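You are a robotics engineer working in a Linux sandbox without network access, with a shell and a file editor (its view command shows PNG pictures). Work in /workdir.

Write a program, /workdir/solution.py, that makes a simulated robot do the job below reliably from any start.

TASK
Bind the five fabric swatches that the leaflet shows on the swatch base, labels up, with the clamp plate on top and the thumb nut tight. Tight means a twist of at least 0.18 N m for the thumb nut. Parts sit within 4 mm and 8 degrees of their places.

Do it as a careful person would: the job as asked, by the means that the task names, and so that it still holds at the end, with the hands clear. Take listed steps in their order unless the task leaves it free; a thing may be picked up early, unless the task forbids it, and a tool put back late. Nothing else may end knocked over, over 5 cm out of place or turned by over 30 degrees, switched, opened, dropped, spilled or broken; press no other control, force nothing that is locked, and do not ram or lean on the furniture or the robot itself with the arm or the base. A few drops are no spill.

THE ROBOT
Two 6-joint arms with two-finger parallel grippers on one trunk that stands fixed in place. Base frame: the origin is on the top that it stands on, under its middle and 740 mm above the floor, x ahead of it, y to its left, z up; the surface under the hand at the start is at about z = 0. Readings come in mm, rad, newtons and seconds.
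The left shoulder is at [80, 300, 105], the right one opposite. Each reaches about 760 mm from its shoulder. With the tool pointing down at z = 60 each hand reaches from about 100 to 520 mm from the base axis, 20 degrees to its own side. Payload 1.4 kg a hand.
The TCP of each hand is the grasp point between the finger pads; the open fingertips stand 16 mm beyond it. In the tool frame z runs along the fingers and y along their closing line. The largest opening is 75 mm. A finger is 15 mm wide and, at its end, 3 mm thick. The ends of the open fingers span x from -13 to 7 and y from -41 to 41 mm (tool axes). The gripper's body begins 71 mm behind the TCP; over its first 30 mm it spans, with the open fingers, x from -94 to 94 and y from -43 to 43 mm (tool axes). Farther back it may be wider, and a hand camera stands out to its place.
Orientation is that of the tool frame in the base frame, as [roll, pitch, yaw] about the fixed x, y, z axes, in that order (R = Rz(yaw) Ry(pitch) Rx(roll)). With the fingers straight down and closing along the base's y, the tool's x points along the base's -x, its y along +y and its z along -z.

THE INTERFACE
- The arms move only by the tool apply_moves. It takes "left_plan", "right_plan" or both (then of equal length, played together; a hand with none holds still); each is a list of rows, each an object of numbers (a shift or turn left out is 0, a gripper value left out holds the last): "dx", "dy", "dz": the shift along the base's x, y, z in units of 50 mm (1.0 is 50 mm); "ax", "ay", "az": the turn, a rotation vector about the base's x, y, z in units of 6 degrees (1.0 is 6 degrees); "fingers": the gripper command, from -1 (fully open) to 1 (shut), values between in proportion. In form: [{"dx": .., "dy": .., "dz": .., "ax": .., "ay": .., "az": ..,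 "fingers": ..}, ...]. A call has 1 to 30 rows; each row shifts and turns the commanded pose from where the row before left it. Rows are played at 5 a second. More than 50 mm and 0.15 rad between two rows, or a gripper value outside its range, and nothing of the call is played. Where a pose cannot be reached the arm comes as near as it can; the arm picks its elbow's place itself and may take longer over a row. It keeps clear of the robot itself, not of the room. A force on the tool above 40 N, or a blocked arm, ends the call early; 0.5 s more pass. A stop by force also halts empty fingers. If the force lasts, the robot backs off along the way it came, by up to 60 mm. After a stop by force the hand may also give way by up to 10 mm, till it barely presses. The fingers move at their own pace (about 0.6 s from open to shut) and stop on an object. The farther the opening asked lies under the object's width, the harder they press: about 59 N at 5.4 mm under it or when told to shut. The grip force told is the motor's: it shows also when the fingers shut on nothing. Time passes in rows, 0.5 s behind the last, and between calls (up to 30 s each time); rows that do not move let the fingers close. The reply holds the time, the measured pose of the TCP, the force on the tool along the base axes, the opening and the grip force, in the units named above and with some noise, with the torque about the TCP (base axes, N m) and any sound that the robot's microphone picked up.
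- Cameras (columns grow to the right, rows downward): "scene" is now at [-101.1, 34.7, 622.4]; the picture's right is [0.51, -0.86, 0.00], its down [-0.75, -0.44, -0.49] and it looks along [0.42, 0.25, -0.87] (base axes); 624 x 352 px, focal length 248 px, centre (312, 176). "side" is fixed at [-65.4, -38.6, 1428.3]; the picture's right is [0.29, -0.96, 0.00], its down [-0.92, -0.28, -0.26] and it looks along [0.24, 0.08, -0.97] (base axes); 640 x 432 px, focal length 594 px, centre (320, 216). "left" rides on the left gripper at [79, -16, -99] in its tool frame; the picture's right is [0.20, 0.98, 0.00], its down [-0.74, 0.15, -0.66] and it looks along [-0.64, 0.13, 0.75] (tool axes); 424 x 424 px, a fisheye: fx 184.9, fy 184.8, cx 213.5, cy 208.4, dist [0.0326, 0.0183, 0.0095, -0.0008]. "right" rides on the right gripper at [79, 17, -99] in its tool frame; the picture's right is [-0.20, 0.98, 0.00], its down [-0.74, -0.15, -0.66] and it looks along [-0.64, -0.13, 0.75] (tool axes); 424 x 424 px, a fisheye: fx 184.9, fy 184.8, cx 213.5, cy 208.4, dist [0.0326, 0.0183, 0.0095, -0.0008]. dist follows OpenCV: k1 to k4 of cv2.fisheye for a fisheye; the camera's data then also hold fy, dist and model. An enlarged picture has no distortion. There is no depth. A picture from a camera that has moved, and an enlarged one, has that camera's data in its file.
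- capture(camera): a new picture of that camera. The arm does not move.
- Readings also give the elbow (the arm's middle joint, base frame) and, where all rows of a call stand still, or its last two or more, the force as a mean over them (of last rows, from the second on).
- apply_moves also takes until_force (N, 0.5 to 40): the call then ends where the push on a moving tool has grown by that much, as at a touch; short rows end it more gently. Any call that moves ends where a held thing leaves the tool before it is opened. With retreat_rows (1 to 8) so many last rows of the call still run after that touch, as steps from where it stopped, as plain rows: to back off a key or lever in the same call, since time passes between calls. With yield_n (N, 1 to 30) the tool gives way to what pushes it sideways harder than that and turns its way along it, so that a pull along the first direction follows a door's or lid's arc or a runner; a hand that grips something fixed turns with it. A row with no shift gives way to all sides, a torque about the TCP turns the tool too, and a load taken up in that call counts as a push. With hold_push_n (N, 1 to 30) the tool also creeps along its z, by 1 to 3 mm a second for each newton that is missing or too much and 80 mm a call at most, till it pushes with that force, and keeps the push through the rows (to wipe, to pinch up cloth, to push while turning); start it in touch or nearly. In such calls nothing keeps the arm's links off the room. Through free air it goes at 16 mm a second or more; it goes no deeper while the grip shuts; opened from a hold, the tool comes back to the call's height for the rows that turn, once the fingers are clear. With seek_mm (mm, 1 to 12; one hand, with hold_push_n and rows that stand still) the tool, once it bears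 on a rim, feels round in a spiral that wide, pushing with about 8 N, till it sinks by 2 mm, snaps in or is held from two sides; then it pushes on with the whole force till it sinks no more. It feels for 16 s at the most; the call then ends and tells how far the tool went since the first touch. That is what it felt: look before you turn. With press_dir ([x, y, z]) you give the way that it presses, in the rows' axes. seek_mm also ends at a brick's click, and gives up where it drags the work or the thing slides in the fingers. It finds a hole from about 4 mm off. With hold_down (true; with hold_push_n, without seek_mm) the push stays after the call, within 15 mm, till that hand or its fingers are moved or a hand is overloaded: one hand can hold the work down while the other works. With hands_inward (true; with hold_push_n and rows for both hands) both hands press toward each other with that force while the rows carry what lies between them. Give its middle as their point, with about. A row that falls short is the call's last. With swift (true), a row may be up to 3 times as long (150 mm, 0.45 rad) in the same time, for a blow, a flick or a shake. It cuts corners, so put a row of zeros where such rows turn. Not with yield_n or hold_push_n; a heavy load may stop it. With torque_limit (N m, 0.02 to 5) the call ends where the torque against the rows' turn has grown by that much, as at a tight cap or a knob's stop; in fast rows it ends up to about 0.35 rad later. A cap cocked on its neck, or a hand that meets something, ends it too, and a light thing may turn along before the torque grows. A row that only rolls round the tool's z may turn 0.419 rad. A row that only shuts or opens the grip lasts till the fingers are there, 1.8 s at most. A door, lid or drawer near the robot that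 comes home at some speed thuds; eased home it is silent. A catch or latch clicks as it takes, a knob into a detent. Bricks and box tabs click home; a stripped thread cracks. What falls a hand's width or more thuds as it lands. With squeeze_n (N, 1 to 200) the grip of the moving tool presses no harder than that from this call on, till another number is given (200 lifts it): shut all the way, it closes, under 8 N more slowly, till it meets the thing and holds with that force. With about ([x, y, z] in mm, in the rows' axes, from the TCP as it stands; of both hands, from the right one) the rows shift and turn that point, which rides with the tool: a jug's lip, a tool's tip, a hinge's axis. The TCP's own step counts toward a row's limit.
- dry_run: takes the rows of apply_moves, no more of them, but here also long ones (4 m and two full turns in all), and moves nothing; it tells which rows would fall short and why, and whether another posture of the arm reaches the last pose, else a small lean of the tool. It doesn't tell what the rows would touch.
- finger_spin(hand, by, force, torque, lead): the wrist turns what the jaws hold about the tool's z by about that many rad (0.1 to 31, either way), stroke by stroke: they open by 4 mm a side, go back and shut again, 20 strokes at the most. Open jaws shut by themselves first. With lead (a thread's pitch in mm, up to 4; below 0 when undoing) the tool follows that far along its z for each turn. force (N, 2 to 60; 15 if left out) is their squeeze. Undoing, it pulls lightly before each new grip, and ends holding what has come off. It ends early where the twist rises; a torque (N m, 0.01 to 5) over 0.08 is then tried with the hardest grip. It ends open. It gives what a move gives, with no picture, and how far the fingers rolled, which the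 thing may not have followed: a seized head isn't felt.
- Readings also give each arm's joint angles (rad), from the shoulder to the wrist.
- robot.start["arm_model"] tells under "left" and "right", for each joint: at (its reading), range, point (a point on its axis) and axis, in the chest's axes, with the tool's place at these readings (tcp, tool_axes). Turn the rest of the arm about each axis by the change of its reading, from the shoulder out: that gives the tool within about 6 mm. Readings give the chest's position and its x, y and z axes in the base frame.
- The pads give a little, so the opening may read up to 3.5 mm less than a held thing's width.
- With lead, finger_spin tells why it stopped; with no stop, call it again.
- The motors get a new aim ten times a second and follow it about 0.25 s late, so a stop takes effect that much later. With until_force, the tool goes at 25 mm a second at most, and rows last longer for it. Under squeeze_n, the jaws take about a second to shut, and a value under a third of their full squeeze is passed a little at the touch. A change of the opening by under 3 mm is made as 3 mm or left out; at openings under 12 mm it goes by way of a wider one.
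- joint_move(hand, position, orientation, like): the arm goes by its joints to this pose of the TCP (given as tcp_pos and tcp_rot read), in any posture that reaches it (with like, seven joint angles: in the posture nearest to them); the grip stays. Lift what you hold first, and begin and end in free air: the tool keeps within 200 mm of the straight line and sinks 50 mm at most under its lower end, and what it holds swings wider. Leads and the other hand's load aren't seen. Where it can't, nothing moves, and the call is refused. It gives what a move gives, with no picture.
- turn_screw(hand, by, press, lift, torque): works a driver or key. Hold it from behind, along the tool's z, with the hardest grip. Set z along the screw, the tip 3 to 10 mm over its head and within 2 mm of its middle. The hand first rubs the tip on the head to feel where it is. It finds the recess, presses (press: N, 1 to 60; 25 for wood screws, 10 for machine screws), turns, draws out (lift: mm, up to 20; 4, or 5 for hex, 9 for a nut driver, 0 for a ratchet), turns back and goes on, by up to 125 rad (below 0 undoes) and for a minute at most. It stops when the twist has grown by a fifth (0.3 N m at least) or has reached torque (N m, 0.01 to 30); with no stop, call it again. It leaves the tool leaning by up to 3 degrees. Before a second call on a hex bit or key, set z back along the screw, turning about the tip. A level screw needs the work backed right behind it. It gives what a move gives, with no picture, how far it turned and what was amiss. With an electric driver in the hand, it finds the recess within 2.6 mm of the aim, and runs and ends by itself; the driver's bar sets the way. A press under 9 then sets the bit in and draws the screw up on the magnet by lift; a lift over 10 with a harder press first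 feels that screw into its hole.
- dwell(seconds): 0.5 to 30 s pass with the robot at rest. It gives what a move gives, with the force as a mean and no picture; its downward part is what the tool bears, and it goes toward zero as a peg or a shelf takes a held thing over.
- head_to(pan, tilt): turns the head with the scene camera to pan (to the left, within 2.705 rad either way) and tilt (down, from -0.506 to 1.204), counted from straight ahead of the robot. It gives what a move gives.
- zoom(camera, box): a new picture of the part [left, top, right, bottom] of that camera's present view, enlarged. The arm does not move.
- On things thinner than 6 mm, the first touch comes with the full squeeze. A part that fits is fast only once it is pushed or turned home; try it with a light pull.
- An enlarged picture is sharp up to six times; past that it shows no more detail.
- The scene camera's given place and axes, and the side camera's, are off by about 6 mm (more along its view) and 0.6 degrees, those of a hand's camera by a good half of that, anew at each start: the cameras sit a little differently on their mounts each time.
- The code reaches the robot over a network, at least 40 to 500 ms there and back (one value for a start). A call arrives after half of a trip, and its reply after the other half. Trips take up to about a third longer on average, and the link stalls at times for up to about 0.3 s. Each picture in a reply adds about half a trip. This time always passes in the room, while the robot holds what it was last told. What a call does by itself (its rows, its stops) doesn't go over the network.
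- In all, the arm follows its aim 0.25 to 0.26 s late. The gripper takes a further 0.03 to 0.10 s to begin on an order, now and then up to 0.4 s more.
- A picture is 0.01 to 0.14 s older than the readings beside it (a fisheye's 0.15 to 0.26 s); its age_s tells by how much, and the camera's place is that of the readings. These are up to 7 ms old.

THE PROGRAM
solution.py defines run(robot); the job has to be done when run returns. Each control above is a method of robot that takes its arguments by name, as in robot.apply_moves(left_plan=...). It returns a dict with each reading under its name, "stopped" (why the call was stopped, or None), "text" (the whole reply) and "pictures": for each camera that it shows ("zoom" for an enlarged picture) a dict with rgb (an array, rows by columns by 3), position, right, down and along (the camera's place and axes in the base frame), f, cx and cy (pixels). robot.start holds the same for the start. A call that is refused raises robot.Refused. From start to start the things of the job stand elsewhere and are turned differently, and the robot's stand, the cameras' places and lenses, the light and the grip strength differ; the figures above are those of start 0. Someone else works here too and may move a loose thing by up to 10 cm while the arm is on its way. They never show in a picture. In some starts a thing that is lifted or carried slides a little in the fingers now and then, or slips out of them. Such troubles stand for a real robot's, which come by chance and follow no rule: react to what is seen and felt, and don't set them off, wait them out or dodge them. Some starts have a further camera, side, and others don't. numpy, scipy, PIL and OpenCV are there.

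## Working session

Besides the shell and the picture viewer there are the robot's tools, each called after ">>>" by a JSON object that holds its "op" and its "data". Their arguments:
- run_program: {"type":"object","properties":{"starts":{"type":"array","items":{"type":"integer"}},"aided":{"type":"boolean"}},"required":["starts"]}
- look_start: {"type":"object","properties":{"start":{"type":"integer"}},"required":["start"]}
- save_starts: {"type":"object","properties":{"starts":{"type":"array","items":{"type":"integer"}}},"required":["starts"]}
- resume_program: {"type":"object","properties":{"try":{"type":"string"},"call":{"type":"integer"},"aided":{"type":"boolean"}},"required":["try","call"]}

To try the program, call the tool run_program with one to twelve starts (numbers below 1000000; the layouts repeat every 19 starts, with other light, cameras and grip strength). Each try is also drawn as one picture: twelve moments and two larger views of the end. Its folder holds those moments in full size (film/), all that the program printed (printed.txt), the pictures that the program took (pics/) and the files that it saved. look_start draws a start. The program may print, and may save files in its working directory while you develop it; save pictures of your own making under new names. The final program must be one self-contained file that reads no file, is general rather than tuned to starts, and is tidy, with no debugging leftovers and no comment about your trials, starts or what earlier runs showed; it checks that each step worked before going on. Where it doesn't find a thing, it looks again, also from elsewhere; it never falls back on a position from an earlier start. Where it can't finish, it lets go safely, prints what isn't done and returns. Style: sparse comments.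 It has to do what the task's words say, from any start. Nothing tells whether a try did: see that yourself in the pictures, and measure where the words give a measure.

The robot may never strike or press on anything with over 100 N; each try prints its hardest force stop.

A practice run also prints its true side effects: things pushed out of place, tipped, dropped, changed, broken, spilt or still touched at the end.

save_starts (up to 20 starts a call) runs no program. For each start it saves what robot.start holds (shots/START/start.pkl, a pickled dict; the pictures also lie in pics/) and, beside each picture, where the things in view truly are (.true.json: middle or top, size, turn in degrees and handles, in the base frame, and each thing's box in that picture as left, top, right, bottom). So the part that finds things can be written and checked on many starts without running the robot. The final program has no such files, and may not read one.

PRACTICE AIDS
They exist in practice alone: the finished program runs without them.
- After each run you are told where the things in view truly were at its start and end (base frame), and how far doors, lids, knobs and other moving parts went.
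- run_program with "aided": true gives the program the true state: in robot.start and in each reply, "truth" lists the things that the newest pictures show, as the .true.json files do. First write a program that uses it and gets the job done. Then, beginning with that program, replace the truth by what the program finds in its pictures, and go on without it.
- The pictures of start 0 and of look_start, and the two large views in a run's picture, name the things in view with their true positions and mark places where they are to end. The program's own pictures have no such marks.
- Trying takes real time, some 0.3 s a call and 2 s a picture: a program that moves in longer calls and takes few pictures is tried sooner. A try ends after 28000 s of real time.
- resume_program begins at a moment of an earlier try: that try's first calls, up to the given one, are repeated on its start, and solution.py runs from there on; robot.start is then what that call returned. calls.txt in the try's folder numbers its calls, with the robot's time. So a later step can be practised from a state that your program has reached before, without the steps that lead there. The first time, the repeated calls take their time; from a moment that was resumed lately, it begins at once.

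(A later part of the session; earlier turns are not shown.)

```bash
cd /workdir; cat src/f_plan.py
```

```text
# ---------------------------------------------------------------- planning

HOVER = 55.0
LEAST_SLACK = 0.05
NUT_OPENING = 46.0
PARK = np.array([-1.4, 0, 1.68, 1.46, 1.57, 0])
SPOTS = np.array([flat(*spot) for spot in np.random.default_rng(2).uniform((60, -390, -math.pi), (480, 390, math.pi), (7000, 3))])


def grip(x, yaw, tilt, floor):
    """The tool's pose in a thing's frame, with the pads about at x and the fingertips just over that height."""
    T = hand_pose((0, 0, 0), yaw, tilt * DEG)
    lowest = apply(T, FINGERS[1][0].skin)[:, 2].min()
    pads = apply(T, (0, 0, 11.0))
    return shifted(T, (x - pads[0], -pads[1], floor - lowest))


def grips(name, floor):
    """All ways to hold a part, what each costs, and which of them can set it on the posts."""
    if name == "nut":
        ways = [(0, yaw, tilt) for yaw in np.arange(0, 360, 20) * DEG for tilt in (0, 18, -18, 33, -33, -40)]
    else:
        end = THINGS[name].hi[0]
        places = [15] + ([-5, 35] if name == "plate" else [-5, *np.linspace(45, end - 20, int(end / 45))])
        ways = [(x, yaw, tilt) for x in places for yaw in (0, math.pi) for tilt in (0, 12, -12, 24, -24, 35, -35)]
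    x, _, tilt = np.array(ways).T
    binding = tilt == 0 if name == "nut" else (x == 15) & (abs(tilt) < 30)
    return np.array([grip(*way, floor) for way in ways]), 0.004 * abs(tilt), binding


def handles(count):
    """Ways to hold the base with that many parts on it: by both posts, or by the parts."""
    if count < 2:
        return [grip(15, s * math.pi / 2, tilt, BASE_TOP + 16) for tilt in (0, 12, -12, 24, -24, 35, -35, 45) for s in (1, -1)]
    floor = BASE_TOP + max(2, THICK * (count - 2.5))
    return [grip(15, yaw, tilt, floor) for tilt in (0, 12, -12, 24, -24, 35, -35, 45) for yaw in (0, math.pi)]


def aside(name, hand, G):
    """Where a part is held, in the base's frame, for the camera to see its holes and the posts together."""
    eye = (G @ LENS[hand])[:3, 3]
    if name == "nut":
        return (G[:3, :3] @ (0, 24 * SIDE[hand], 0)) * (1, 1, 0) + (0, 0, 97)
    return np.array([-10, -48 * np.sign(eye[1]), 97])


class Planner:
    """Finds grips, places and routes that the arms reach without touching anything else."""

    def __init__(self, world, reaches):
        self.world, self.reaches, self.random = world, reaches, np.random.default_rng(1)
        self.barred = []

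    def obstacles(self, ignore=()):
        world = self.world
        solids = FOOT_PLATES + PEDESTALS + MAST + [hull(apply(world.leaflet, LEAFLET)) - (0, 0, 0, 12)]
        return solids + [solid for name in world.known() if name not in ignore and world.holder[name] not in SIDE
                         for solid in world.solids(name)]

    def clearance(self, hand, q, width, solids, load=None):
        """For each set of joint angles, how far the arm and its load stay from the solids, from the table and from itself."""
        shapes = self.world.arm_shapes(hand, q, width)
        if load is not None:
            shapes.append((THINGS[load[0]].shape, shapes[-1][1] @ load[1]))
        points = np.concatenate([apply(T, shape.skin) for shape, T in shapes[2:]], -2)
        gap = np.full(len(q), 50.0)
        for solid in solids:
            near = distance(solid, points[:, ::12]).min(-1) < 130
            if near.any():
                gap[near] = np.minimum(gap[near], distance(solid, points[near]).min(-1))
        outer = np.concatenate([apply(T, shape.skin) for shape, T in shapes[4:]], -2)
        own = np.min([distance(shape.solid, apply(np.linalg.inv(T), outer)).min(-1) for shape, T in shapes[:2]], 0)
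        return gap, points[..., 2].min(-1), own + 12

    def quality(self, hand, poses):
        """How easily the arm takes all the poses along the first axis; below zero where it does not."""
        return np.minimum(slack(self.world.joints(hand, np.asarray(poses))).min(0), 0.3) - LEAST_SLACK

    def opening(self, hand, T, ignore, tight=False):
        """The opening with which the hand can come down to T, or None. Tight lets it come close to its own shoulder."""
        if any(hand == other and norm(T[:3, 3] - B[:3, 3]) < 12 and norm(rotvec(T @ inv(B))) < 0.15 for other, B in self.barred):
            return None
        q, solids = self.world.joints(hand, np.array([shifted(T, (0, 0, z)) for z in (0, 10, 25, HOVER)])), self.obstacles(ignore)
        if slack(q).min() > 0:
            for width, margin in ((OPEN, 4), (50 if "nut" in ignore or "base" in ignore and len(ignore) < 3 else 65, 2)):
                gap, height, own = np.min(self.clearance(hand, q, width, solids), 1)
                if gap > margin and height > -1 and (own > 2 or tight and own > -22 and self.reaches(hand, q[::-1])):
                    return width
        return None

    def route(self, hand, goal):
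        """Joint angles to pass on the way to the goal."""
        world, start = self.world, self.world.q[hand]
        name, other = world.held(hand), next(h for h in SIDE if h != hand)
        load = (name, world.own(name)) if name else None
        solids = self.obstacles() + world.arm_solids(other, world.q[other], world.width[other])

        def room(q):
            gap, height, own = self.clearance(hand, q, world.width[hand], solids, load)
            return np.min([gap, height - 12, own], 0)

        def length(a, b):
            return norm((a - b) * (330, 300, 250, 150, 150, 70))

        ends = room(np.array([start, goal]))

        def clear(a, b):
            q = np.linspace(a, b, int(length(a, b) / 16) + 2)
            wanted = np.minimum(ends[0] - 3 + length(q, start) / 6, ends[1] - 3 + length(q, goal) / 6)
            return bool((room(q) >= np.minimum(wanted, 16)).all())

        if clear(start, goal):
            return [start, goal]
        vias = start + self.random.uniform(-0.15, 1.15, (1500, 1)) * (goal - start)
        vias += self.random.normal(size=vias.shape) * self.random.uniform(0, 0.7, (1500, 1)) * (0.7, 0.6, 0.5, 0, 0, 1.2)
        vias[:, 3] = np.mean([q[1:4].sum() for q in (start, goal)]) - vias[:, 1] - vias[:, 2]
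        vias[:, 3] = np.minimum(vias[:, 3], Q_MAX[3] - 0.06)
        vias = vias[(slack(vias) > 0.04) & (world.tool(hand, vias)[:, 2, 3] > 55)]
        order = np.argsort(length(vias, start) + length(vias, goal))
        vias = vias[order[np.unique((np.linspace(0, 1, 220) ** 2 * (len(order) - 1)).astype(int))]]
        heads, tails = [], []
        for via in vias[room(vias) > 16]:
            ahead, behind = clear(start, via), clear(via, goal)
            if ahead and behind:
                return [start, via, goal]
            pairs = [(via, tail) for tail in tails] if ahead else [(head, via) for head in heads] if behind else []
            for a, b in sorted(pairs, key=lambda pair: length(*pair))[:2]:
                if clear(a, b):
                    return [start, a, b, goal]
            heads += [via] * ahead
            tails += [via] * behind
        raise Failed("there is no free way for the arm")

    def binding_quality(self, name, hand, G):
        """How easily a part held by the grip G is set on the posts, and how it is best turned for that."""
        base, best = self.world.pose("base"), (-1, None)
        for seat in seats(name):
            stops = [aside(name, hand, seat @ G), (0, 0, 104), (0, 0, level(name))]
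            poses = [base @ shifted(seat @ G, stop) for stop in stops]
            best = max(best, (self.quality(hand, poses), seat, poses), key=lambda entry: entry[0])
        if best[0] > 0:
            q, solids = self.world.joints(hand, np.array(best[2])), self.obstacles(["base"] + self.world.stack())
            if np.min(self.clearance(hand, q, OPEN, solids, (name, inv(G)))) < 3:
                return -1, None
        return best[:2]

    def loose(self):
        return [name for name in ORDER + ["nut"] if self.world.holder.get(name, "lost") is None]

    def spots(self, name, shunned):
        """Poses at which a part may be put down, what they cost, and for each other loose part whether it is in the way."""
        thing, others = THINGS[name], [other for other in self.loose() if other != name]
        poses = SPOTS @ pose(-thing.middle * (1, 1, 0))
        points = apply(poses, thing.footprint)
        inside = (abs(points[..., 1]).max(-1) < 440) & (points[..., 0].min(-1) > 0)
        poses, points = poses[inside], points[inside]

        def gap(solids):
            return np.min([distance(solid, points).min(-1) for solid in solids], 0)

        room = gap(self.obstacles([name] + others) + (shunned or []))
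        poses, points, room = poses[room > 10], points[room > 10], room[room > 10]
        blocked = {}
        for other in others:
            near = gap(self.world.solids(other))
            blocked[other] = near < 10
            room = np.where(near < 10, room, np.minimum(room, near))
        count = sum(blocked.values(), np.zeros(len(poses)))
        costs = 1.6 * count if shunned is None else np.where(count, np.inf, 0)
        return poses, costs + 0.02 * np.maximum(35 - room, 0), blocked

    def carry(self, name, shunned=None):
        """The next carry on a part's way to the posts: part, hand, grip, and the spot to put it (None for the posts).

        It may be a carry that gets another part out of the way. Given a list of shunned solids, the part is
        only put down, clear of them.
        """
        world, now = self.world, self.world.pose(name)
        held, direct = world.holder[name], shunned is None
        G, tilts, binding = grips(name, 3.5 if world.propped(name) else 1.0 if name == "nut" else 0.0)
        if held:
            G, tilts, binding = np.vstack([G, [inv(world.own(name))]]), np.r_[tilts, 0], np.r_[binding, False]
        hands, ways = np.repeat(list(SIDE), len(G)), np.vstack([G, G])

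        def price(quality):
            return np.where(quality > 0, (2.5 * (0.25 - quality).T + np.tile(tilts, 2)).T, np.inf)

        spots, extra, blocked = self.spots(name, shunned)
        T = np.vstack([spots, [now]]) @ G[:, None]
        costs = price(np.vstack([self.quality(hand, [T, shifted(T, (0, 0, HOVER))]) for hand in SIDE]))
        costs, first = costs[:, :-1], costs[:, -1]
        if held:
            first = np.where((hands == held) & (np.arange(len(ways)) % len(G) == len(G) - 1), 0, np.inf)
        else:
            for tight in (False, True):
                widths = [cost < np.inf and self.opening(hand, now @ way, [name], tight) for cost, hand, way in zip(first, hands, ways)]
                if any(widths):
                    break
            first = first + [0 if width == OPEN else 0.3 if width else np.inf for width in widths]
        final = price(np.array([self.binding_quality(name, hand, way)[0] if useful else -1
                                for hand, way, useful in zip(hands, ways, np.tile(binding, 2))]))
        away = 0.0006 * norm(spots[:, :3, 3] - now[:3, 3]) + extra
        for _ in range(400):
            togo = final
            for _ in range(3):
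                onward = np.minimum((1 + costs + togo[:, None]).min(0, initial=np.inf), np.inf if direct and not held else 9)
                togo = np.minimum(final, (costs + onward + extra).min(1, initial=np.inf))
            relays = first[:, None] + costs + away + onward
            i = (first + final).argmin()
            if direct and first[i] + final[i] < relays.min(initial=np.inf):
                return name, hands[i], ways[i], None
            if relays.min(initial=np.inf) == np.inf:
                break
            i, j = np.unravel_index(relays.argmin(), relays.shape)
            blockers = [other for other in blocked if blocked[other][j]]
            pair = [i] + [(costs[:, j] + togo).argmin()] * int(onward[j] < 9)
            bad = [k for k in pair if not self.opening(hands[k], spots[j] @ ways[k], [name] + blockers)]
            costs[bad, j] = np.inf
            if bad:
                extra[j] += 0.05
                away[j] += 0.05
            elif not blockers:
                return name, hands[i], ways[i], spots[j]
            elif not held:
                return self.carry(blockers[0], [placed(THINGS[name].solids[0], spots[j]) - (0, 0, 0, 12)])
            else:
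                costs[:, j] = np.inf
        raise Failed(f"no hand can take the {name} part or find room for it")

    def arc(self, hand, G):
        """The widest run of turns about the threaded post, clockwise and through zero, that a tool at G can make."""
        world, yaws = self.world, np.arange(240, -241, -4) * DEG
        q = world.joints(hand, np.array([world.pose("base") @ flat(0, 0, yaw) @ G for yaw in yaws]))
        free = slack(q) > 0.04
        if free.any():
            free[free] = np.min(self.clearance(hand, q[free], NUT_OPENING, self.obstacles(["base"] + world.stack())), 0) > 6
        runs = [yaws[list(run)] for ok, run in itertools.groupby(range(len(yaws)), free.__getitem__) if ok]
        return min(runs, key=lambda run: abs(run).min(), default=yaws[:0])

    def turner(self):
        """The hand that can turn the nut farthest in a stroke, its grip in the base's frame, and its arc."""
        base, options = self.world.pose("base"), []
        for hand in SIDE:
            x, y, _ = base[:3, 3] - shoulder(hand)
            G = grip(0, math.atan2(y, x) - heading(base), 0, self.world.own("nut")[2, 3] + 3.5)
            yaws = self.arc(hand, G)
            there = norm((self.world.tool(hand) - base @ G)[:3, 3]) < 40
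            options.append((len(yaws) * (1 + 0.3 * there), hand, G, yaws))
        merit, *best = max(options, key=lambda option: option[0])
        if merit < 12:
            raise Failed("no hand has room to turn the nut")
        return best

    def workable(self, T, reach):
        """Whether a hand has room to turn the nut with the base at T."""
        post = apply(T, (0, 0, 100))
        near = any(230 < norm((post - shoulder(hand))[:2]) < reach for hand in SIDE)
        return near and distance(hull(apply(self.world.leaflet, LEAFLET)), post) > 100

    def shift(self):
        """The least shift of the base that makes it workable: hand, grip, goal, the parts in the way, the swept solid."""
        world, thing = self.world, THINGS["base"]
        now, stack = world.pose("base"), world.stack()
        loose = self.loose()
        steps = itertools.product(np.arange(-240, 241, 12), np.arange(-240, 241, 12), np.arange(-36, 37, 9) * DEG)
        goals = [(math.hypot(x, y) + 130 * abs(turn), flat(now[0, 3] + x, now[1, 3] + y, heading(now) + turn)) for x, y, turn in steps]
        goals = sorted((goal for goal in goals if any(
            240 < norm(goal[1][:2, 3] - shoulder(hand)[:2]) < 376 for hand in SIDE)), key=lambda goal: goal[0])[:2500]
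        options = []
        fixed = self.obstacles(["base"] + stack + loose)
        for cost, goal in goals:
            if options and cost > min(option[0] for option in options) + 40:
                break
            path = apply(np.array([between(now, goal, t) for t in np.linspace(0, 1, 9)]), thing.footprint)

            def gaps(solids):
                return np.min([distance(solid, path).min(-1) for solid in solids], 0)

            gap = gaps(fixed)
            if gap.min() < min(14, gap[0] - 1) or gap[-1] < 14 or abs(path[..., 1]).max() > max(450, abs(path[0, :, 1]).max()):
                continue
            blockers = []
            for name in loose:
                gap = gaps(world.solids(name))
                if gap.min() < min(8, gap[0] - 1) or gap[-1] < min(24, gap[0] - 2):
                    blockers.append(name)
            if self.workable(goal, 380):
                options.append((cost + 90 * len(blockers), goal, blockers, path))
        for _, goal, blockers, path in sorted(options, key=lambda option: option[0]):
            for G, hand in itertools.product(handles(len(stack)), SIDE):
                ends = [T @ G for T in (now, goal)]
                if self.quality(hand, ends + [shifted(T, (0, 0, 62)) for T in ends]) > 0 and all(
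                        self.opening(hand, T, ["base"] + stack) for T in ends):
                    swept = path.reshape(-1, 3)
                    return hand, G, goal, blockers, hull(np.vstack([swept - (0, 0, 10), swept + (0, 0, 20)])) - (0, 0, 0, 14)
        raise Failed("the base cannot be brought within reach")
```

```bash
cd /workdir; cat src/g_job.py | head -520
```

```text
# ---------------------------------------------------------------- the job

TWIST = 0.33
LOOKOUTS = [(0.0, 0.15, 0.0), (0.75, 0.2, 0.6), (-0.5, 0.0, -1.0), (-1.0, -0.15, 0.0), (1.2, 0.0, 0.0), (0.3, 0.35, -0.9),
            (-0.3, 0.35, 0.9), (0.4, -0.3, 1.9), (-0.6, -0.3, -1.9)]
OFFSETS = np.array(list(itertools.product(*[np.arange(-4, 4.1, 0.25)] * 2, [0])))
CATCH = np.exp(-(norm(OFFSETS[:, None] - OFFSETS) / 1.2) ** 4)


class Job:
    def __init__(self, robot):
        self.world = World()
        self.body = Body(robot, self.world)
        self.planner = Planner(self.world, self.body.reaches)
        self.fallen = {}
        self.bias = {}
        self.drag = [0.1]
        self.searches = 0
        self.tight = False

    # ------------------------------------------------------------ looking

    def missing(self):
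        return [name for name in ["base"] + ORDER + ["nut"] if name not in self.world.holder]

    def todo(self):
        return [name for name in ORDER + ["nut"] if name not in self.world.stack()]

    def lose(self, name):
        self.fallen[name] = self.world.pose(name)
        self.world.forget(name)

    def study(self, views):
        """Checks the known things against the views and looks for the others. Returns those that were seen."""
        world = self.world
        verdict = world.fit(views, THINGS)
        doubted = {name: world.pose(name) for name in verdict if not verdict[name] and world.holder[name] is None}
        for name in doubted:
            world.forget(name)
        sought = [name for name in THINGS if name not in world.holder]
        if sought:
            TopView(world, views).find(self.fallen)
        seen = [name for name in verdict if verdict[name]] + [name for name in sought if name in world.holder]
        for name, T in doubted.items():
            if name not in seen:
                world.put(name, T)
        return seen

    def look(self, hand):
        seen = self.study([self.body.view(hand)])
        for name in self.todo()[:1]:
            if name in seen and self.world.propped(name) and "base" in self.world.holder:
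                self.count_if_seated(name)
        return seen

    def count_if_seated(self, name):
        """Counts a part to the stack if it has come down on the posts by itself."""
        for seat in seats(name):
            off = inv(self.world.pose("base")) @ self.world.pose(name) @ seat
            z = np.clip(off[2, 3], level(name), POSTS[0][1] - 2) if name == "nut" else level(name)
            if norm(off[:3, 3] - (0, 0, z)) < 3.5 and norm(rotvec(off)) < (12 if name == "nut" else 5) * DEG:
                self.world.put(name, pose((0, 0, z)), "base")
                self.fallen.pop(name, None)
                return

    def inspect(self, hand, names, points):
        """Measures things closely. Returns whether all of them are about where they were thought to be."""
        riders = [part for part in self.world.stack() if "base" in names and part not in names]
        verdict = self.world.fit([self.body.close_up(hand, points)], names + riders, names)
        return all(verdict.get(name) for name in names)

    def overview(self):
        """Looks over the table with the head's camera, in enlarged tiles."""
        world, body = self.world, self.body
        body.note(body.robot.head_to(pan=0.2 * math.sin(2 * self.searches), tilt=0.95))
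        whole = body.view("scene")
        if world.leaflet is None:
            world.leaflet = find_leaflet(world, whole)
        pixels = whole.project(apply(inv(world.eye(whole)), corners((0, -650, 0), (680, 750, 0))))
        lo, hi = np.clip([pixels.min(0), pixels.max(0)], 0, whole.size)
        tile = (hi - lo) / (3, 2)
        starts = [lo + tile * k for k in itertools.product(range(3), range(2))]
        self.study([body.view("scene", [*np.maximum(a - 5, 0), *np.minimum(a + tile + 5, whole.size)]) for a in starts])

    def prepare(self):
        """Finds the fingertips in the hands' pictures and swings both arms out of the head's view."""
        world, body = self.world, self.body
        for hand in SIDE:
            body.view(hand)
            tips = np.vstack([points for points, _, _ in jaw_edges()])
            any(world.fit([body.close_up(hand, apply(world.tool(hand), tips))], [hand]).get(hand) for _ in range(3))
        body.move({hand: body.swing(hand, [world.q[hand], np.r_[world.q[hand][0], PARK[1:]], PARK]) for hand in SIDE}, 3)

    def lookouts(self, hands):
        """Hands and joint angles to look from: first over the places where parts fell, then all over the table."""
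        stands = []
        for name in set(self.fallen) & set(self.missing()):
            hand = min(hands, key=lambda hand: norm(self.fallen[name][:3, 3] - shoulder(hand)))
            x, y, _ = apply(self.fallen[name], THINGS[name].middle) - shoulder(hand)
            lean = np.clip((math.hypot(x, y) - 280) / 264, -0.3, 0.45)
            stands += [((-SIDE[hand] * math.atan2(y, x), lean, roll), hand) for roll in (0, 1.4, -1.4)]
        for (turn, lean, roll), hand in stands + list(itertools.product(LOOKOUTS, hands)):
            turn += 0.2 * math.sin(2 * self.searches)
            yield hand, np.array([turn, lean, 1.68 - lean, 1.46, 1.57, roll])

    def search(self):
        """Looks from one place after another until the base and all parts have been found."""
        world = self.world
        free = [hand for hand in SIDE if not world.held(hand)]
        for hand in free:
            if self.fallen and abs(world.q[hand] - PARK).max() > 0.1:
                self.rise(hand, 150)
                self.look(hand)
                if not self.missing():
                    return
            self.go(hand, PARK)
        self.overview()
        for hand, q in self.lookouts(free) if world.leaflet is not None else []:
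            if not self.missing():
                break
            try:
                self.go(hand, q)
            except Failed:
                continue
            self.look(hand)
        self.searches = self.searches + 1 if self.missing() or world.leaflet is None else 0
        if self.searches:
            raise Failed("not found: " + ", ".join(self.missing() or ["leaflet"]))

    # ------------------------------------------------------------ moving

    def go(self, hand, q):
        world = self.world
        if abs(world.q[hand] - q).max() < 0.03:
            return
        for other in SIDE:
            if other != hand and q is not PARK and not world.held(other):
                self.go(other, PARK)
        self.body.follow(hand, self.planner.route(hand, q))

    def travel(self, hand, T):
        q = self.world.joints(hand, T)
        if slack(q) < 0:
            raise FellShort("a pose is out of reach")
        self.go(hand, q)

    def rise(self, hand, height):
        """Lifts the tool straight up to a height, or as far toward it as the arm can."""
        T = self.world.tool(hand)
        for up in np.arange(height - T[2, 3], 2, -5):
            if slack(self.world.joints(hand, shifted(T, (0, 0, up)))) > 0.01:
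                self.body.trim = np.zeros(3)
                with contextlib.suppress(FellShort):
                    self.body.line(hand, shifted(T, (0, 0, up)), 10)
                return

    def holds(self, hand, name):
        return abs(self.world.width[hand] - (2 * THINGS[name].hi[1] - 1.2)) < 3.5

    def by_posts(self, points):
        """Whether any of the points is close to the posts, as seen from above."""
        return "base" in self.world.holder and norm((points - apply(self.world.pose("base"), (15, 0, 0)))[..., :2]).min() < 60

    # ------------------------------------------------------------ taking and putting down

    def approach(self, name, hand, G, hover):
        """Brings the open hand round a thing, by the grip G, looking at it twice on the way."""
        world, body = self.world, self.body
        before, pads = world.pose(name), apply(G, PADS)
        spots = np.clip(pads + corners((-45, -45, -20), (45, 45, 0)), THINGS[name].lo, THINGS[name].hi)

        def check(seen):
            if world.holder[name]:
                raise Failed(f"the {name} part is on the stack already")
            if not seen:
                world.forget(name)
                raise Failed(f"the {name} part is not where it was")
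            self.keep_turn(name, before)
            goal = world.pose(name) @ G
            if norm((goal - world.tool(hand))[:2, 3]) > 30 or norm(rotvec(goal @ inv(world.tool(hand)))) > 0.22:
                raise Failed(f"the {name} part has been moved")
            return goal

        body.fingers(hand, OPEN)
        self.travel(hand, shifted(before @ G, (0, 0, hover)))
        world.loosen(name)
        goal = check(name in self.look(hand) or self.inspect(hand, [name], apply(before, spots)))
        width = self.planner.opening(hand, goal, [name] + world.stack() * (name == "base"), True)
        if not width:
            raise Failed(f"there is no room round the {name} part")
        low = hover if name == "base" else 22
        body.line(hand, shifted(goal, (0, 0, low)))
        world.loosen(name, 0.5)
        goal = check(self.inspect(hand, [name], apply(world.pose(name), spots)) or name in self.look(hand))
        if norm((goal - world.tool(hand))[:2, 3]) > 12:
            raise Failed(f"the {name} part has been moved")
        if width < OPEN:
            body.fingers(hand, width)
        error = body.steer(hand, goal, [low - 4, *np.arange(low - 9, 8, -12), 8, 4, 0], PADS)
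        if norm(error) > 2.5:
            error = body.steer(hand, goal, (18, 14, 11, 8, 4, 0), PADS)
        if norm(error) > 4.5:
            self.planner.barred.append((hand, goal))
            raise Failed(f"the hand does not get round the {name} part")

    def keep_turn(self, name, before):
        """Of the turns that leave a part as it is, takes the one nearest to an earlier pose."""
        T = self.world.pose(name)
        seat = min(seats(name), key=lambda seat: abs(wrap(heading(T @ seat) - heading(before))))
        if name == "nut":
            seat = flat(0, 0, heading(before) - heading(T))
        self.world.relabel(name, seat)

    def take(self, name, hand, G):
        world, body = self.world, self.body
        self.approach(name, hand, G, HOVER)
        body.fingers(hand, 0, squeeze_n=200)
        if not self.holds(hand, name):
            self.planner.barred.append((hand, world.pose(name) @ G))
            raise Failed(f"the grip missed the {name} part")
        T, propped = world.pose(name), world.propped(name)
        off = inv(world.tool(hand)) @ T @ G
        world.put(name, twist(np.r_[off[:3, 3], rotvec(off)] * (1, 0, 1, 0, 1, 0)) @ inv(G), hand)
        self.fallen.pop(name, None)
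        height = world.tool(hand)[2, 3] + HOVER - 5
        if propped and self.by_posts(apply(T, THINGS[name].footprint)):
            height = max(height, 122)
            if slope(T) < 15 * DEG:
                body.line(hand, flat(T[0, 3], T[1, 3], heading(T), T[2, 3] + 4) @ inv(world.own(name)), 3)
        self.rise(hand, height)
        if not self.holds(hand, name):
            raise Failed(f"the {name} part slipped out")

    def put_down(self, name, hand, spot):
        world, body = self.world, self.body
        self.travel(hand, shifted(spot @ inv(world.own(name)), (0, 0, HOVER - 10)))
        world.loosen(name)
        self.look(hand)
        goal, points = spot @ inv(world.own(name)), apply(spot, THINGS[name].footprint)
        goal = shifted(goal, (0, 0, max(0, -apply(goal, FINGERS[1][0].skin)[:, 2].min())))
        width = self.planner.opening(hand, goal, [name])
        if not width or min(distance(solid, points).min() for solid in self.planner.obstacles()) < 2:
            raise Failed("the place is no longer free")
        error = body.steer(hand, goal, (20, 12, 6, 2, -1), PADS)
        if error[2] < -7:
            self.planner.barred.append((hand, goal))
            raise Failed(f"the {name} part does not come down on the table")
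        T = world.pose(name)
        body.fingers(hand, width)
        world.put(name, flat(T[0, 3], T[1, 3], heading(T)))
        self.rise(hand, goal[2, 3] + HOVER)

    def shift_base(self):
        """Slides the base to where a hand can work over its posts, after clearing its way."""
        world, body = self.world, self.body
        hand, G, goal, blockers, swept = self.planner.shift()
        if blockers:
            return self.carry(blockers[0], [swept])
        self.approach("base", hand, G, 62)
        start = world.pose("base")
        if abs(body.fingers(hand, 0, squeeze_n=200) - (55 if len(world.stack()) > 1 else 36)) > 4:
            raise Failed("the grip missed the base")
        held, trim = inv(start) @ world.tool(hand), body.trim
        n = math.ceil(max(norm((goal - start)[:3, 3]) / 6, abs(wrap(heading(goal) - heading(start))) / 0.03, 1))
        try:
            body.move({hand: [shifted(body.as_read(hand, between(start, goal, k / n) @ G), body.trim) for k in range(1, n + 1)]})
            for _ in range(2):
                lag = (goal @ held - world.tool(hand))[:3, 3] * (1, 1, 0)
                if norm(lag) > 4:
                    body.trim = body.trim + lag * min(1, 12 / norm(lag))
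                    body.line(hand, goal @ G, 4)
        finally:
            T = world.tool(hand) @ inv(held)
            world.put("base", flat(T[0, 3], T[1, 3], heading(T)))
        body.trim = trim
        body.line(hand, world.pose("base") @ G, 4, 1)
        body.fingers(hand, OPEN)
        self.rise(hand, G[2, 3] + 62)
        self.look(hand)

    # ------------------------------------------------------------ binding

    def over(self, name, offset, yaw=0.0):
        """The tool's pose that puts a held part at an offset in the base's frame."""
        return self.world.pose("base") @ flat(offset[0], offset[1], yaw, offset[2]) @ inv(self.world.own(name))

    def offset(self, name):
        return (inv(self.world.pose("base")) @ self.world.pose(name))[:3, 3]

    def post_points(self):
        top = BASE_TOP + THICK * len(self.world.stack())
        return apply(self.world.pose("base"), corners((-25, -34, top - 10), (45, 34, POSTS[0][1])))

    def sight(self, name, hand):
        """Holds the part beside the posts and measures both in one picture."""
        world = self.world
        for attempt in range(5):
            quality, seat = self.planner.binding_quality(name, hand, inv(world.own(name)))
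            if quality < -0.03:
                break
            world.relabel(name, inv(seat))
            beside = aside(name, hand, inv(world.own(name))) + (6 * attempt, 0, 0)
            way = world.pose("base")[:3, 3] - shoulder(hand)
            self.travel(hand, shifted(self.over(name, beside), (-0.02 * way[1], 0.02 * way[0], 6)))
            before = world.pose("base")
            world.loosen("base", 0.5 + attempt / 2)
            world.loosen(name, 1 + attempt)
            if "base" not in self.look(hand) and attempt > 0:
                self.rise(hand, 200)
                if "base" not in self.look(hand):
                    world.forget("base")
                    self.search()
                continue
            if norm((world.pose("base") - before)[:3, 3]) > 15 or abs(wrap(heading(world.pose("base")) - heading(before))) > 0.15:
                continue
            self.body.line(hand, self.over(name, beside), rest=3)
            world.loosen("base", 0.25)
            world.loosen(name, 0.5)
            holes = apply(world.pose(name), np.clip(corners((-20, -28, 0), (45, 28, 14)), THINGS[name].lo, THINGS[name].hi))
            if self.inspect(hand, ["base", name], np.vstack([self.post_points(), holes])):
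                return
        raise Failed(f"the {name} part cannot be lined up with the posts")

    def press(self, name, hand, offset, yaw):
        """Presses the part lightly on a post whose top is at the offset. Returns how far it sinks below that top."""
        for depth in (5, 7.5, 10):
            self.body.line(hand, self.over(name, offset - (0, 0, depth), yaw), 2, 1)
            sunk = offset[2] - self.offset(name)[2]
            if sunk > 5 or depth - sunk > 3.6:
                break
        return sunk

    def peck(self, name, hand, post, offset, yaw=0.0):
        """Tries the part on a post at an offset. Returns where it came down and how far it sank."""
        body, offset = self.body, offset + (0, 0, POSTS[post][1])
        hole, goal = self.world.own(name)[:3, 3], self.over(name, offset, yaw)
        heights = (7, 5.5, 4, 2.5) if post else (12, 9, 6.5, 4.5, 3)
        for attempt in range(4):
            error = body.steer(hand, goal, heights[-4:] if attempt else heights, hole)
            if norm(error[:2]) < 0.55 + 0.2 * attempt:
                break
            body.trim += 0.7 * error * (1, 1, 0)
        before = self.offset(name)
        sunk = self.press(name, hand, offset, yaw)
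        return (before + self.offset(name)) * (0.5, 0.5, 0), sunk

    def thread(self, name, hand, tries):
        """Feels for the threaded post with the part's hole, at the likeliest place first. Returns whether it went on."""
        self.body.line(hand, self.over(name, (0, 0, 101)))
        way = hand, self.world.own(name)[0, 0] > 0
        bias = self.bias.get(way, np.zeros(3)) * (name != "nut")
        odds, needed = np.exp(-norm(OFFSETS - bias) / 0.8), 4.5
        if name == "nut":
            needed = self.peck(name, hand, 0, np.array([0, 4.0, 0]))[1] + 1.3
        for _ in range(tries):
            place, sunk = self.peck(name, hand, 0, OFFSETS[(CATCH @ odds).argmax()])
            if sunk > needed:
                self.bias[way] = (bias + self.offset(name)) * (0.5, 0.5, 0)
                return True
            if name == "nut":
                needed = min(needed, sunk + 1.3)
            odds *= 1 - 0.95 * np.exp(-(norm(OFFSETS - place) / 1.3) ** 4)
        return False

    def centre(self, name, hand, side):
        """Leans the part's hole on the threaded post from four sides. Returns the offset in the middle."""
        middle = self.offset(name) * (1, 1, 0)
        for axis, way in enumerate(np.eye(3)[:2]):
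            ends = []
            for push in (4.5 * side, -4.5 * side):
                self.body.line(hand, self.over(name, middle + push * way + (0, 0, POSTS[1][1] + 4)), 2, 1)
                ends.append(self.offset(name)[axis])
            middle[axis] = np.mean(ends)
        return middle

    def thread_second(self, name, hand):
        """Feels for the second post by turning a part that is on the threaded post. Returns whether it went on."""
        entry = self.offset(name) * (1, 1, 0)
        if self.press(name, hand, entry + (0, 0, POSTS[1][1]), 0) > 4:
            return True
        for side, share in ((1, 0.25), (-1, 0.25), (1, 0.7), (-1, 0)):
            self.body.line(hand, self.over(name, self.offset(name) * (1, 1, 0) + (0, 0, POSTS[1][1] + 5)), 3, 0)
            middle = self.centre(name, hand, side)
            middle[0] += share * (entry[0] - middle[0])
            if any(self.peck(name, hand, 1, middle, side * turn * DEG)[1] > 4 for turn in (0.8, 2, 3.2, 4.4)):
                return True
        return False

    def lower(self, name, hand):
        """Leads a part that is on both posts down to the stack and leaves it there."""
        world, body, offset = self.world, self.body, self.offset(name) * (1, 1, 0)
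        for depth in (1, 4, 7):
            body.line(hand, self.over(name, offset + (0, 0, level(name) - depth)), 4)
            if self.offset(name)[2] < level(name) + 0.5 * depth:
                break
        else:
            raise Failed(f"the {name} part sticks on the posts")
        body.fingers(hand, OPEN)
        world.put(name, pose((0, 0, level(name))), "base")
        self.rise(hand, 120)
        world.loosen("base", 0.5)
        if not self.inspect(hand, ["base", name], self.post_points()) and name not in self.look(hand):
            self.lose(name)
            raise Failed(f"the {name} part is not seen on the stack")

    def bind(self, name, hand):
        for tries in (4, 7, 10):
            self.sight(name, hand)
            if self.thread(name, hand, tries):
                if name == "nut":
                    return self.start_nut(hand)
                if self.thread_second(name, hand):
                    return self.lower(name, hand)
            self.rise(hand, self.over(name, (0, 0, 101))[2, 3])
        raise Failed(f"the {name} part does not go onto the posts")

    def in_reach(self):
        return self.planner.workable(self.world.pose("base"), 405 if self.world.stack() else 387)

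    def carry(self, name, shunned=None):
        if name != self.todo()[0] or not self.in_reach():
            shunned = shunned or []
        name, hand, G, spot = self.planner.carry(name, shunned)
        if not self.world.held(hand):
            self.take(name, hand, G)
        if spot is None:
            self.bind(name, hand)
        else:
            self.put_down(name, hand, spot)

    # ------------------------------------------------------------ the nut

    def turn(self, hand, G, start, end, step=0.12, **options):
        """Swings a tool that is at G in the base's frame about the threaded post. Returns the turn that it has got to."""
        body, base = self.body, self.world.pose("base")
        yaws = np.linspace(start, end, math.ceil(abs(end - start) / step) + 1)[1:].tolist() or [end]
        path = [shifted(body.as_read(hand, base @ flat(0, 0, yaw) @ G), body.trim) for yaw in yaws]
        stopped = body.play({hand: body.straight(hand, path[0], 10) + path[1:]}, **options)
        if stopped and "torque" not in stopped:
            raise Failed(stopped)
        return self.turned(hand, G, (start + end) / 2) if stopped else end

    def turned(self, hand, G, near=0.0):
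        return near + wrap(heading(inv(self.world.pose("base")) @ self.world.tool(hand) @ inv(G)) - near)

    def start_nut(self, hand):
        """Turns the nut, which has just sunk onto the post, back a little and then into its thread."""
        world = self.world
        G = pose(self.offset("nut") - (0, 0, 2)) @ inv(world.own("nut"))
        world.put("nut", pose((0, 0, POSTS[0][1] - 3)), "base")
        yaws = self.planner.arc(hand, G)
        if len(yaws):
            self.turn(hand, G, 0, yaws[0])
            self.turn(hand, G, yaws[0], yaws[-1], torque_limit=0.25)
        self.body.fingers(hand, NUT_OPENING)

    def see_nut(self, hand):
        """Measures where the post is and how far down the nut has come."""
        world = self.world
        for share in (0.4, 1.0):
            world.loosen("base", share)
            if self.inspect(hand, ["base", "nut"], self.post_points()):
                return
            self.rise(hand, 135)
            self.look(hand)
        if "base" in self.look(hand):
            self.lose("nut")
        else:
            world.forget("base")
        raise Failed("the nut is not seen on the post")

    def screw(self):
        """Turns the nut on by one stroke, and tightens it once it bears on the plate."""
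        world, body = self.world, self.body
        hand, G, yaws = self.planner.turner()
        first, last = yaws[0], yaws[-1]
        if norm((world.tool(hand) - world.pose("base") @ G)[:3, 3]) < 10:
            self.turn(hand, G, self.turned(hand, G), first)
        else:
            body.fingers(hand, NUT_OPENING)
            self.travel(hand, world.pose("base") @ flat(0, 0, first, 30) @ G)
        self.see_nut(hand)
        goal = world.pose("base") @ flat(0, 0, first) @ G
        gap = (world.tool(hand) - goal)[:3, 3]
        if norm(gap[:2]) > 15:
            raise Failed("the base has been moved")
        body.steer(hand, goal, (24, 18, 12, 7, 3, 0) if gap[2] > 10 else (2, 1, 0), PADS)
        body.fingers(hand, 0, squeeze_n=200)
        if not self.holds(hand, "nut"):
            raise Failed("the grip missed the nut")
        height, yaw = world.own("nut")[2, 3], first
        G = shifted(G, (0, 0, -2 if height > POSTS[0][1] - 4 else -0.5))
        if height > level("nut") + 0.3:
            yaw = self.turn(hand, G, first, last, 0.08, torque_limit=0.15)
        if yaw == last:
            self.drag.append(body.reply[hand + "_torque"][2])
        firm = yaw > last and self.tighten(hand, G, yaw, last)
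        if firm and height > level("nut") + 3.8:
            self.turn(hand, G, self.turned(hand, G), first)
            raise Failed("the nut jams before it is down")
        body.fingers(hand, NUT_OPENING)
        world.put("nut", pose((0, 0, max(level("nut"), height - PITCH * (first - last) / (2 * math.pi)))), "base")
        if firm:
            self.rise(hand, 135)
            self.see_nut(hand)
            self.tight = True

    def tighten(self, hand, G, yaw, last):
        """Turns on in small steps and feels the twist, less the wrist's own friction. Returns whether it is enough."""
        twist_felt, bearing = 0, 0
        while yaw > last:
            step = (4 if twist_felt > 0.1 else 10) * DEG
            yaw = self.turn(hand, G, yaw, max(yaw - step, last), 0.05)
            twist_felt = max(twist_felt, self.body.reply[hand + "_torque"][2] - np.median(self.drag))
            bearing += step * (twist_felt > 0.18)
            if twist_felt > (TWIST if bearing < 70 * DEG else 0.75 * TWIST):
                return True
        return False
```

```bash
cd /workdir; sed -n 520,600p src/g_job.py; cat src/a_geometry.py
```

```text
        return False

    # ------------------------------------------------------------ the whole

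    def step(self):
        world = self.world
        held = [name for name in map(world.held, SIDE) if name]
        propped = [name for name in self.planner.loose() if world.propped(name)]
        if held and "base" in world.holder:
            self.carry(held[0])
        elif self.missing() or world.leaflet is None:
            self.search()
        elif propped:
            self.carry(propped[0])
        elif not self.in_reach():
            self.shift_base()
        elif self.todo():
            self.carry(self.todo()[0])
        else:
            self.screw()

    def recover(self):
        """After a failed step: notes what was lost, lets go of what is not carried, and lifts the hands clear."""
        world, body = self.world, self.body
        body.wait(0.6)
        for hand in SIDE:
            name, T = world.held(hand), world.tool(hand)
            if name and not self.holds(hand, name):
                self.lose(name)
            near = self.by_posts(apply(world.pose(name), THINGS[name].footprint) if world.held(hand) else T[:3, 3])
            if not world.held(hand) and world.width[hand] < 62:
                body.fingers(hand, 66)
            self.rise(hand, 122 if near else 75)

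    def work(self):
        troubles, failures = (Failed, self.body.robot.Refused), 0
        self.prepare()
        for _ in range(120):
            if self.tight or failures > 30 or self.searches > 2:
                break
            try:
                self.step()
            except troubles as trouble:
                print(f"Trying again: {trouble}.")
                failures += 1
                with contextlib.suppress(*troubles):
                    self.recover()
        with contextlib.suppress(*troubles):
            self.finish()
        left = [f"the {name} part is not on the posts" for name in self.todo()] + ["the nut is not tight"] * (not self.tight)
        print("Not done: " + "; ".join(left) + "." if left else "Done: the swatches are bound and the nut is tight.")

    def finish(self):
        """Puts down what is still held and takes the hands away."""
        world = self.world
        for hand in SIDE:
            if world.held(hand):
                self.carry(world.held(hand), [])
            self.recover()
            self.go(hand, PARK)


def run(robot):
    Job(robot).work()
"""Binds five swatches on the swatch base, lays the clamp plate on top and tightens the thumb nut.

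Lengths are in mm. Every part has its frame on its underside, at the hole for the threaded post,
with x toward the label, so that all frames line up in the finished stack.
"""
import contextlib
import itertools
import math

import cv2
import numpy as np
from scipy.ndimage import binary_fill_holes
from scipy.optimize import linprog
from scipy.spatial import ConvexHull
from scipy.spatial.transform import Rotation

SIDE = {"left": 1, "right": -1}
DEG = math.pi / 180


class Failed(Exception):
    """A step did not work."""


class FellShort(Failed):
    """The arm could not reach a pose."""


# ---------------------------------------------------------------- geometry

def rot(v):
    angle = math.sqrt(v[0] * v[0] + v[1] * v[1] + v[2] * v[2])
    if angle < 1e-12:
        return np.eye(3)
    k = np.array([[0, -v[2], v[1]], [v[2], 0, -v[0]], [-v[1], v[0], 0]]) / angle
    return np.eye(3) + math.sin(angle) * k + (1 - math.cos(angle)) * k @ k


def rotvec(R):
    return Rotation.from_matrix(R[:3, :3]).as_rotvec()


def pose(p=(0, 0, 0), R=None):
    T = np.eye(4)
    T[:3, 3] = p
    if R is not None:
        T[:3, :3] = R
    return T


def flat(x, y, yaw, z=0.0):
    return pose((x, y, z), rot((0, 0, yaw)))


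def twist(v):
    return pose(v[:3], rot(v[3:6]))


def inv(T):
    return pose(-T[:3, :3].T @ T[:3, 3], T[:3, :3].T)


def apply(T, points):
    """Moves points by one pose, or by each of many."""
    moved = np.asarray(points, float) @ np.swapaxes(T[..., :3, :3], -1, -2)
    return moved + (T[:3, 3] if T.ndim == 2 else T[..., None, :3, 3])


def shifted(T, d):
    return pose(d) @ T


def between(A, B, t):
    return pose(A[:3, 3] + t * (B[:3, 3] - A[:3, 3]), rot(t * rotvec(B[:3, :3] @ A[:3, :3].T)) @ A[:3, :3])


def heading(T):
    return math.atan2(T[1, 0], T[0, 0])


def slope(T):
    return math.acos(min(1.0, abs(T[2, 2])))


def wrap(angle):
    return (angle + math.pi) % (2 * math.pi) - math.pi


def norm(v):
    return np.linalg.norm(v, axis=-1)


def hull(points):
    """A convex solid as the rows (normal, offset) of its faces."""
    return np.unique(ConvexHull(np.array(points, float)).equations.round(6), axis=0)


def corners(lo, hi):
    return np.array(list(itertools.product(*zip(lo, hi))), float)


def box(lo, hi):
    return hull(corners(lo, hi))


def prism(x, y, radius, z0, z1):
    turn = np.arange(8) * math.pi / 4
    return hull([(x + 1.08 * radius * math.cos(a), y + 1.08 * radius * math.sin(a), z) for a in turn for z in (z0, z1)])


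class Shape:
    """A convex part of the robot or of a thing, as a solid and as points spread over it."""

    def __init__(self, points, step=25):
        points = np.array(points, float)
        spots = np.vstack([np.linspace(a, b, int(norm(b - a) / step) + 2) for a, b in itertools.combinations(points, 2)])
        self.solid = hull(points)
        spots = np.vstack([points, spots[distance(self.solid, spots) > -1]])
        _, kept = np.unique((spots / step).round(), axis=0, return_index=True)
        self.skin = spots[np.union1d(kept, np.arange(len(points)))]


def placed(solid, T):
    return solid @ inv(T)


def distance(solid, points):
    return (points @ solid[:, :3].T + solid[:, 3]).max(-1)


def roof(solid, points):
    """The height of a solid's top over each point; 0 where it is not there."""
    up = solid[solid[:, 2] > 0.05]
    z = (-(points[:, :2] @ up[:, :2].T + up[:, 3]) / up[:, 2]).min(1)
    return np.where(distance(solid, np.column_stack([points[:, :2], z])) < 0.1, z, 0)


def hidden(solids, eye, points, margin=0.0):
    """Which of the points have a solid between them and the eye."""
    out = np.zeros(len(points), bool)
    rays = points - eye
    for solid in solids:
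        start = solid[:, :3] @ eye + solid[:, 3] - margin
        rate = rays @ solid[:, :3].T
        t = -start / np.where(abs(rate) < 1e-9, 1e-9, rate)
        enter = np.where(rate < 0, t, 0).max(1)
        leave = np.where(rate >= 0, t, 1 - (1.5 * margin + 0.5) / norm(rays)[:, None]).min(1)
        out |= enter < leave
    return out


# ---------------------------------------------------------------- the arm

DOWN = np.diag([-1.0, 1.0, -1.0])
Q_MIN = np.array([-2.583, -1.536, 0.035, -1.536, 0.035, -2.059])
Q_MAX = np.array([3.019, 2.059, 3.054, 1.536, 3.107, 2.059])
Q_ZERO = np.array([0, 0, 1, 1, 1, 0]) * math.pi / 2
LINKS = [(0, 0, 0), (20, 0, 0), (0, 0, 264), (245, 0, 60), (0, 0, -74), (0, 0, 0)]
JOINT_AXES = (2, 1, 1, 1, 0, 2)
TOOL = pose((-44, 0, -166.3), DOWN)
PADS = (0, 0, 11.0)
OPEN = 75.0
BACKLASH = np.array([0.15, 0, 0, 0.05, 0.12, 0.05]) * DEG


def shoulder(hand):
    return np.array([60.0, 300.0 * SIDE[hand], 105.0])


def frames(hand, q):
    """The six link frames and the tool frame, for one set of joint angles or many."""
    s = SIDE[hand]
    angles = (np.asarray(q) - Q_ZERO) * (-s, 1, 1, 1, s, s)
    T, out = pose(shoulder(hand)), []
    for k, (link, axis) in enumerate(zip(LINKS, JOINT_AXES)):
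        step = np.tile(pose(link), angles.shape[:-1] + (1, 1))
        i, j = (axis + 1) % 3, (axis + 2) % 3
        step[..., i, i] = step[..., j, j] = np.cos(angles[..., k])
        step[..., j, i] = np.sin(angles[..., k])
        step[..., i, j] = -step[..., j, i]
        T = T @ step
        out.append(T)
    return out + [T @ TOOL]


def forward(hand, q):
    return frames(hand, q)[-1]


def inverse(hand, T):
    """Joint angles for one tool pose or many, whatever the joints' limits; nan beyond the arm's length."""
    s, R = SIDE[hand], T[..., :3, :3] @ DOWN
    wrist = T[..., :3, 3] - R @ TOOL[:3, 3] - shoulder(hand)
    azimuth = np.arctan2(wrist[..., 1], wrist[..., 0])
    cos, sin = np.cos(azimuth)[..., None], np.sin(azimuth)[..., None]
    ahead, across = cos * R[..., 0, :] + sin * R[..., 1, :], cos * R[..., 1, :] - sin * R[..., 0, :]
    pitch, roll = np.arctan2(ahead[..., 2], R[..., 2, 2]), np.arctan2(across[..., 0], across[..., 1])
    lean = -np.arcsin(np.clip(across[..., 2], -1, 1))
    x, z = norm(wrist[..., :2]) - 20 + 74 * np.sin(pitch), wrist[..., 2] + 74 * np.cos(pitch)
    a, b, d = 264, math.hypot(245, 60), np.hypot(x, z)
    d = np.where((a - b + 1 < d) & (d < a + b - 0.01), d, np.nan)
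    q1 = np.arctan2(x, z) - np.arccos((a * a + d * d - b * b) / (2 * a * d))
    q2 = math.pi - np.arccos((a * a + b * b - d * d) / (2 * a * b)) + math.atan2(60, 245)
    return np.stack([-s * azimuth, q1, q2, pitch + math.pi - q1 - q2, math.pi / 2 + s * lean, s * roll], -1)


def trail(links, motors):
    """The links' angles after their motors have moved: they follow only once the backlash is taken up."""
    return np.clip(links, motors - BACKLASH, motors + BACKLASH)


def slack(q):
    """How far the joints are from their ends and the elbow from being stretched."""
    return np.nan_to_num(np.minimum(np.minimum(q - Q_MIN, Q_MAX - q).min(-1), (q[..., 2] - 0.55) / 3), nan=-1)


def hand_pose(p, yaw, tilt=0.0):
    """Fingers down, the camera behind them as seen along yaw; tilt swings the fingers forward."""
    return pose(p, rot((0, 0, yaw)) @ rot((0, -tilt, 0)) @ DOWN)


def lens(hand):
    s = SIDE[hand]
    axes = [[0.2029 * s, -0.7385, -0.643], [0.9792, 0.1531 * s, 0.1331 * s], [0.0, -0.6567, 0.7542]]
    return pose((79.1, -16.75 * s, -98.7), Rotation.from_matrix(axes).as_matrix())


LENS = {hand: lens(hand) for hand in SIDE}
FINGER_CUTS = [(17, -6, 5.5, 3.4), (6, -15, 6, 5.4), (-14, -28, 7, 9.5), (-56, -58, 12, 27), (-76, -58, 12, 22)]
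FINGERS = {s: [Shape([(x, s * y, z) for z, x0, x1, thick in pair for x in (x0, x1) for y in (0, thick)], step)
               for pair, step in zip(zip(FINGER_CUTS, FINGER_CUTS[1:]), (6, 12, 25, 25))] for s in (1, -1)}
PALM = [Shape(corners((-96, -50, -104), (0, 50, -68))), Shape(corners((-80, -34, -210), (-8, 34, -100)))]
CAMERA_STALK = Shape(np.vstack([corners((62, -38, -132), (100, 38, -84)), corners((-20, -15, -150), (0, 15, -115))]))
LINK_SHAPES = [Shape(corners(*ends), 45) for ends in (((-42, -48, -50), (58, 48, 38)), ((-42, -50, -30), (42, 50, 305)),
                                                      ((-42, -45, -25), (280, 45, 100)), ((-38, -42, -110), (75, 42, 35)))]
FOOT_PLATES = [box((22, 300 * s - 102, 0), (98, 300 * s + 102, 5)) for s in (1, -1)]
PEDESTALS = [prism(60, 300 * s, 42, 0, 62) for s in (1, -1)]
MAST = [prism(0, 0, 56, 0, 32), hull(np.vstack([corners((-28, -28, 0), (28, 28, 0)), corners((-150, -28, 400), (-90, 28, 400))]))]
```

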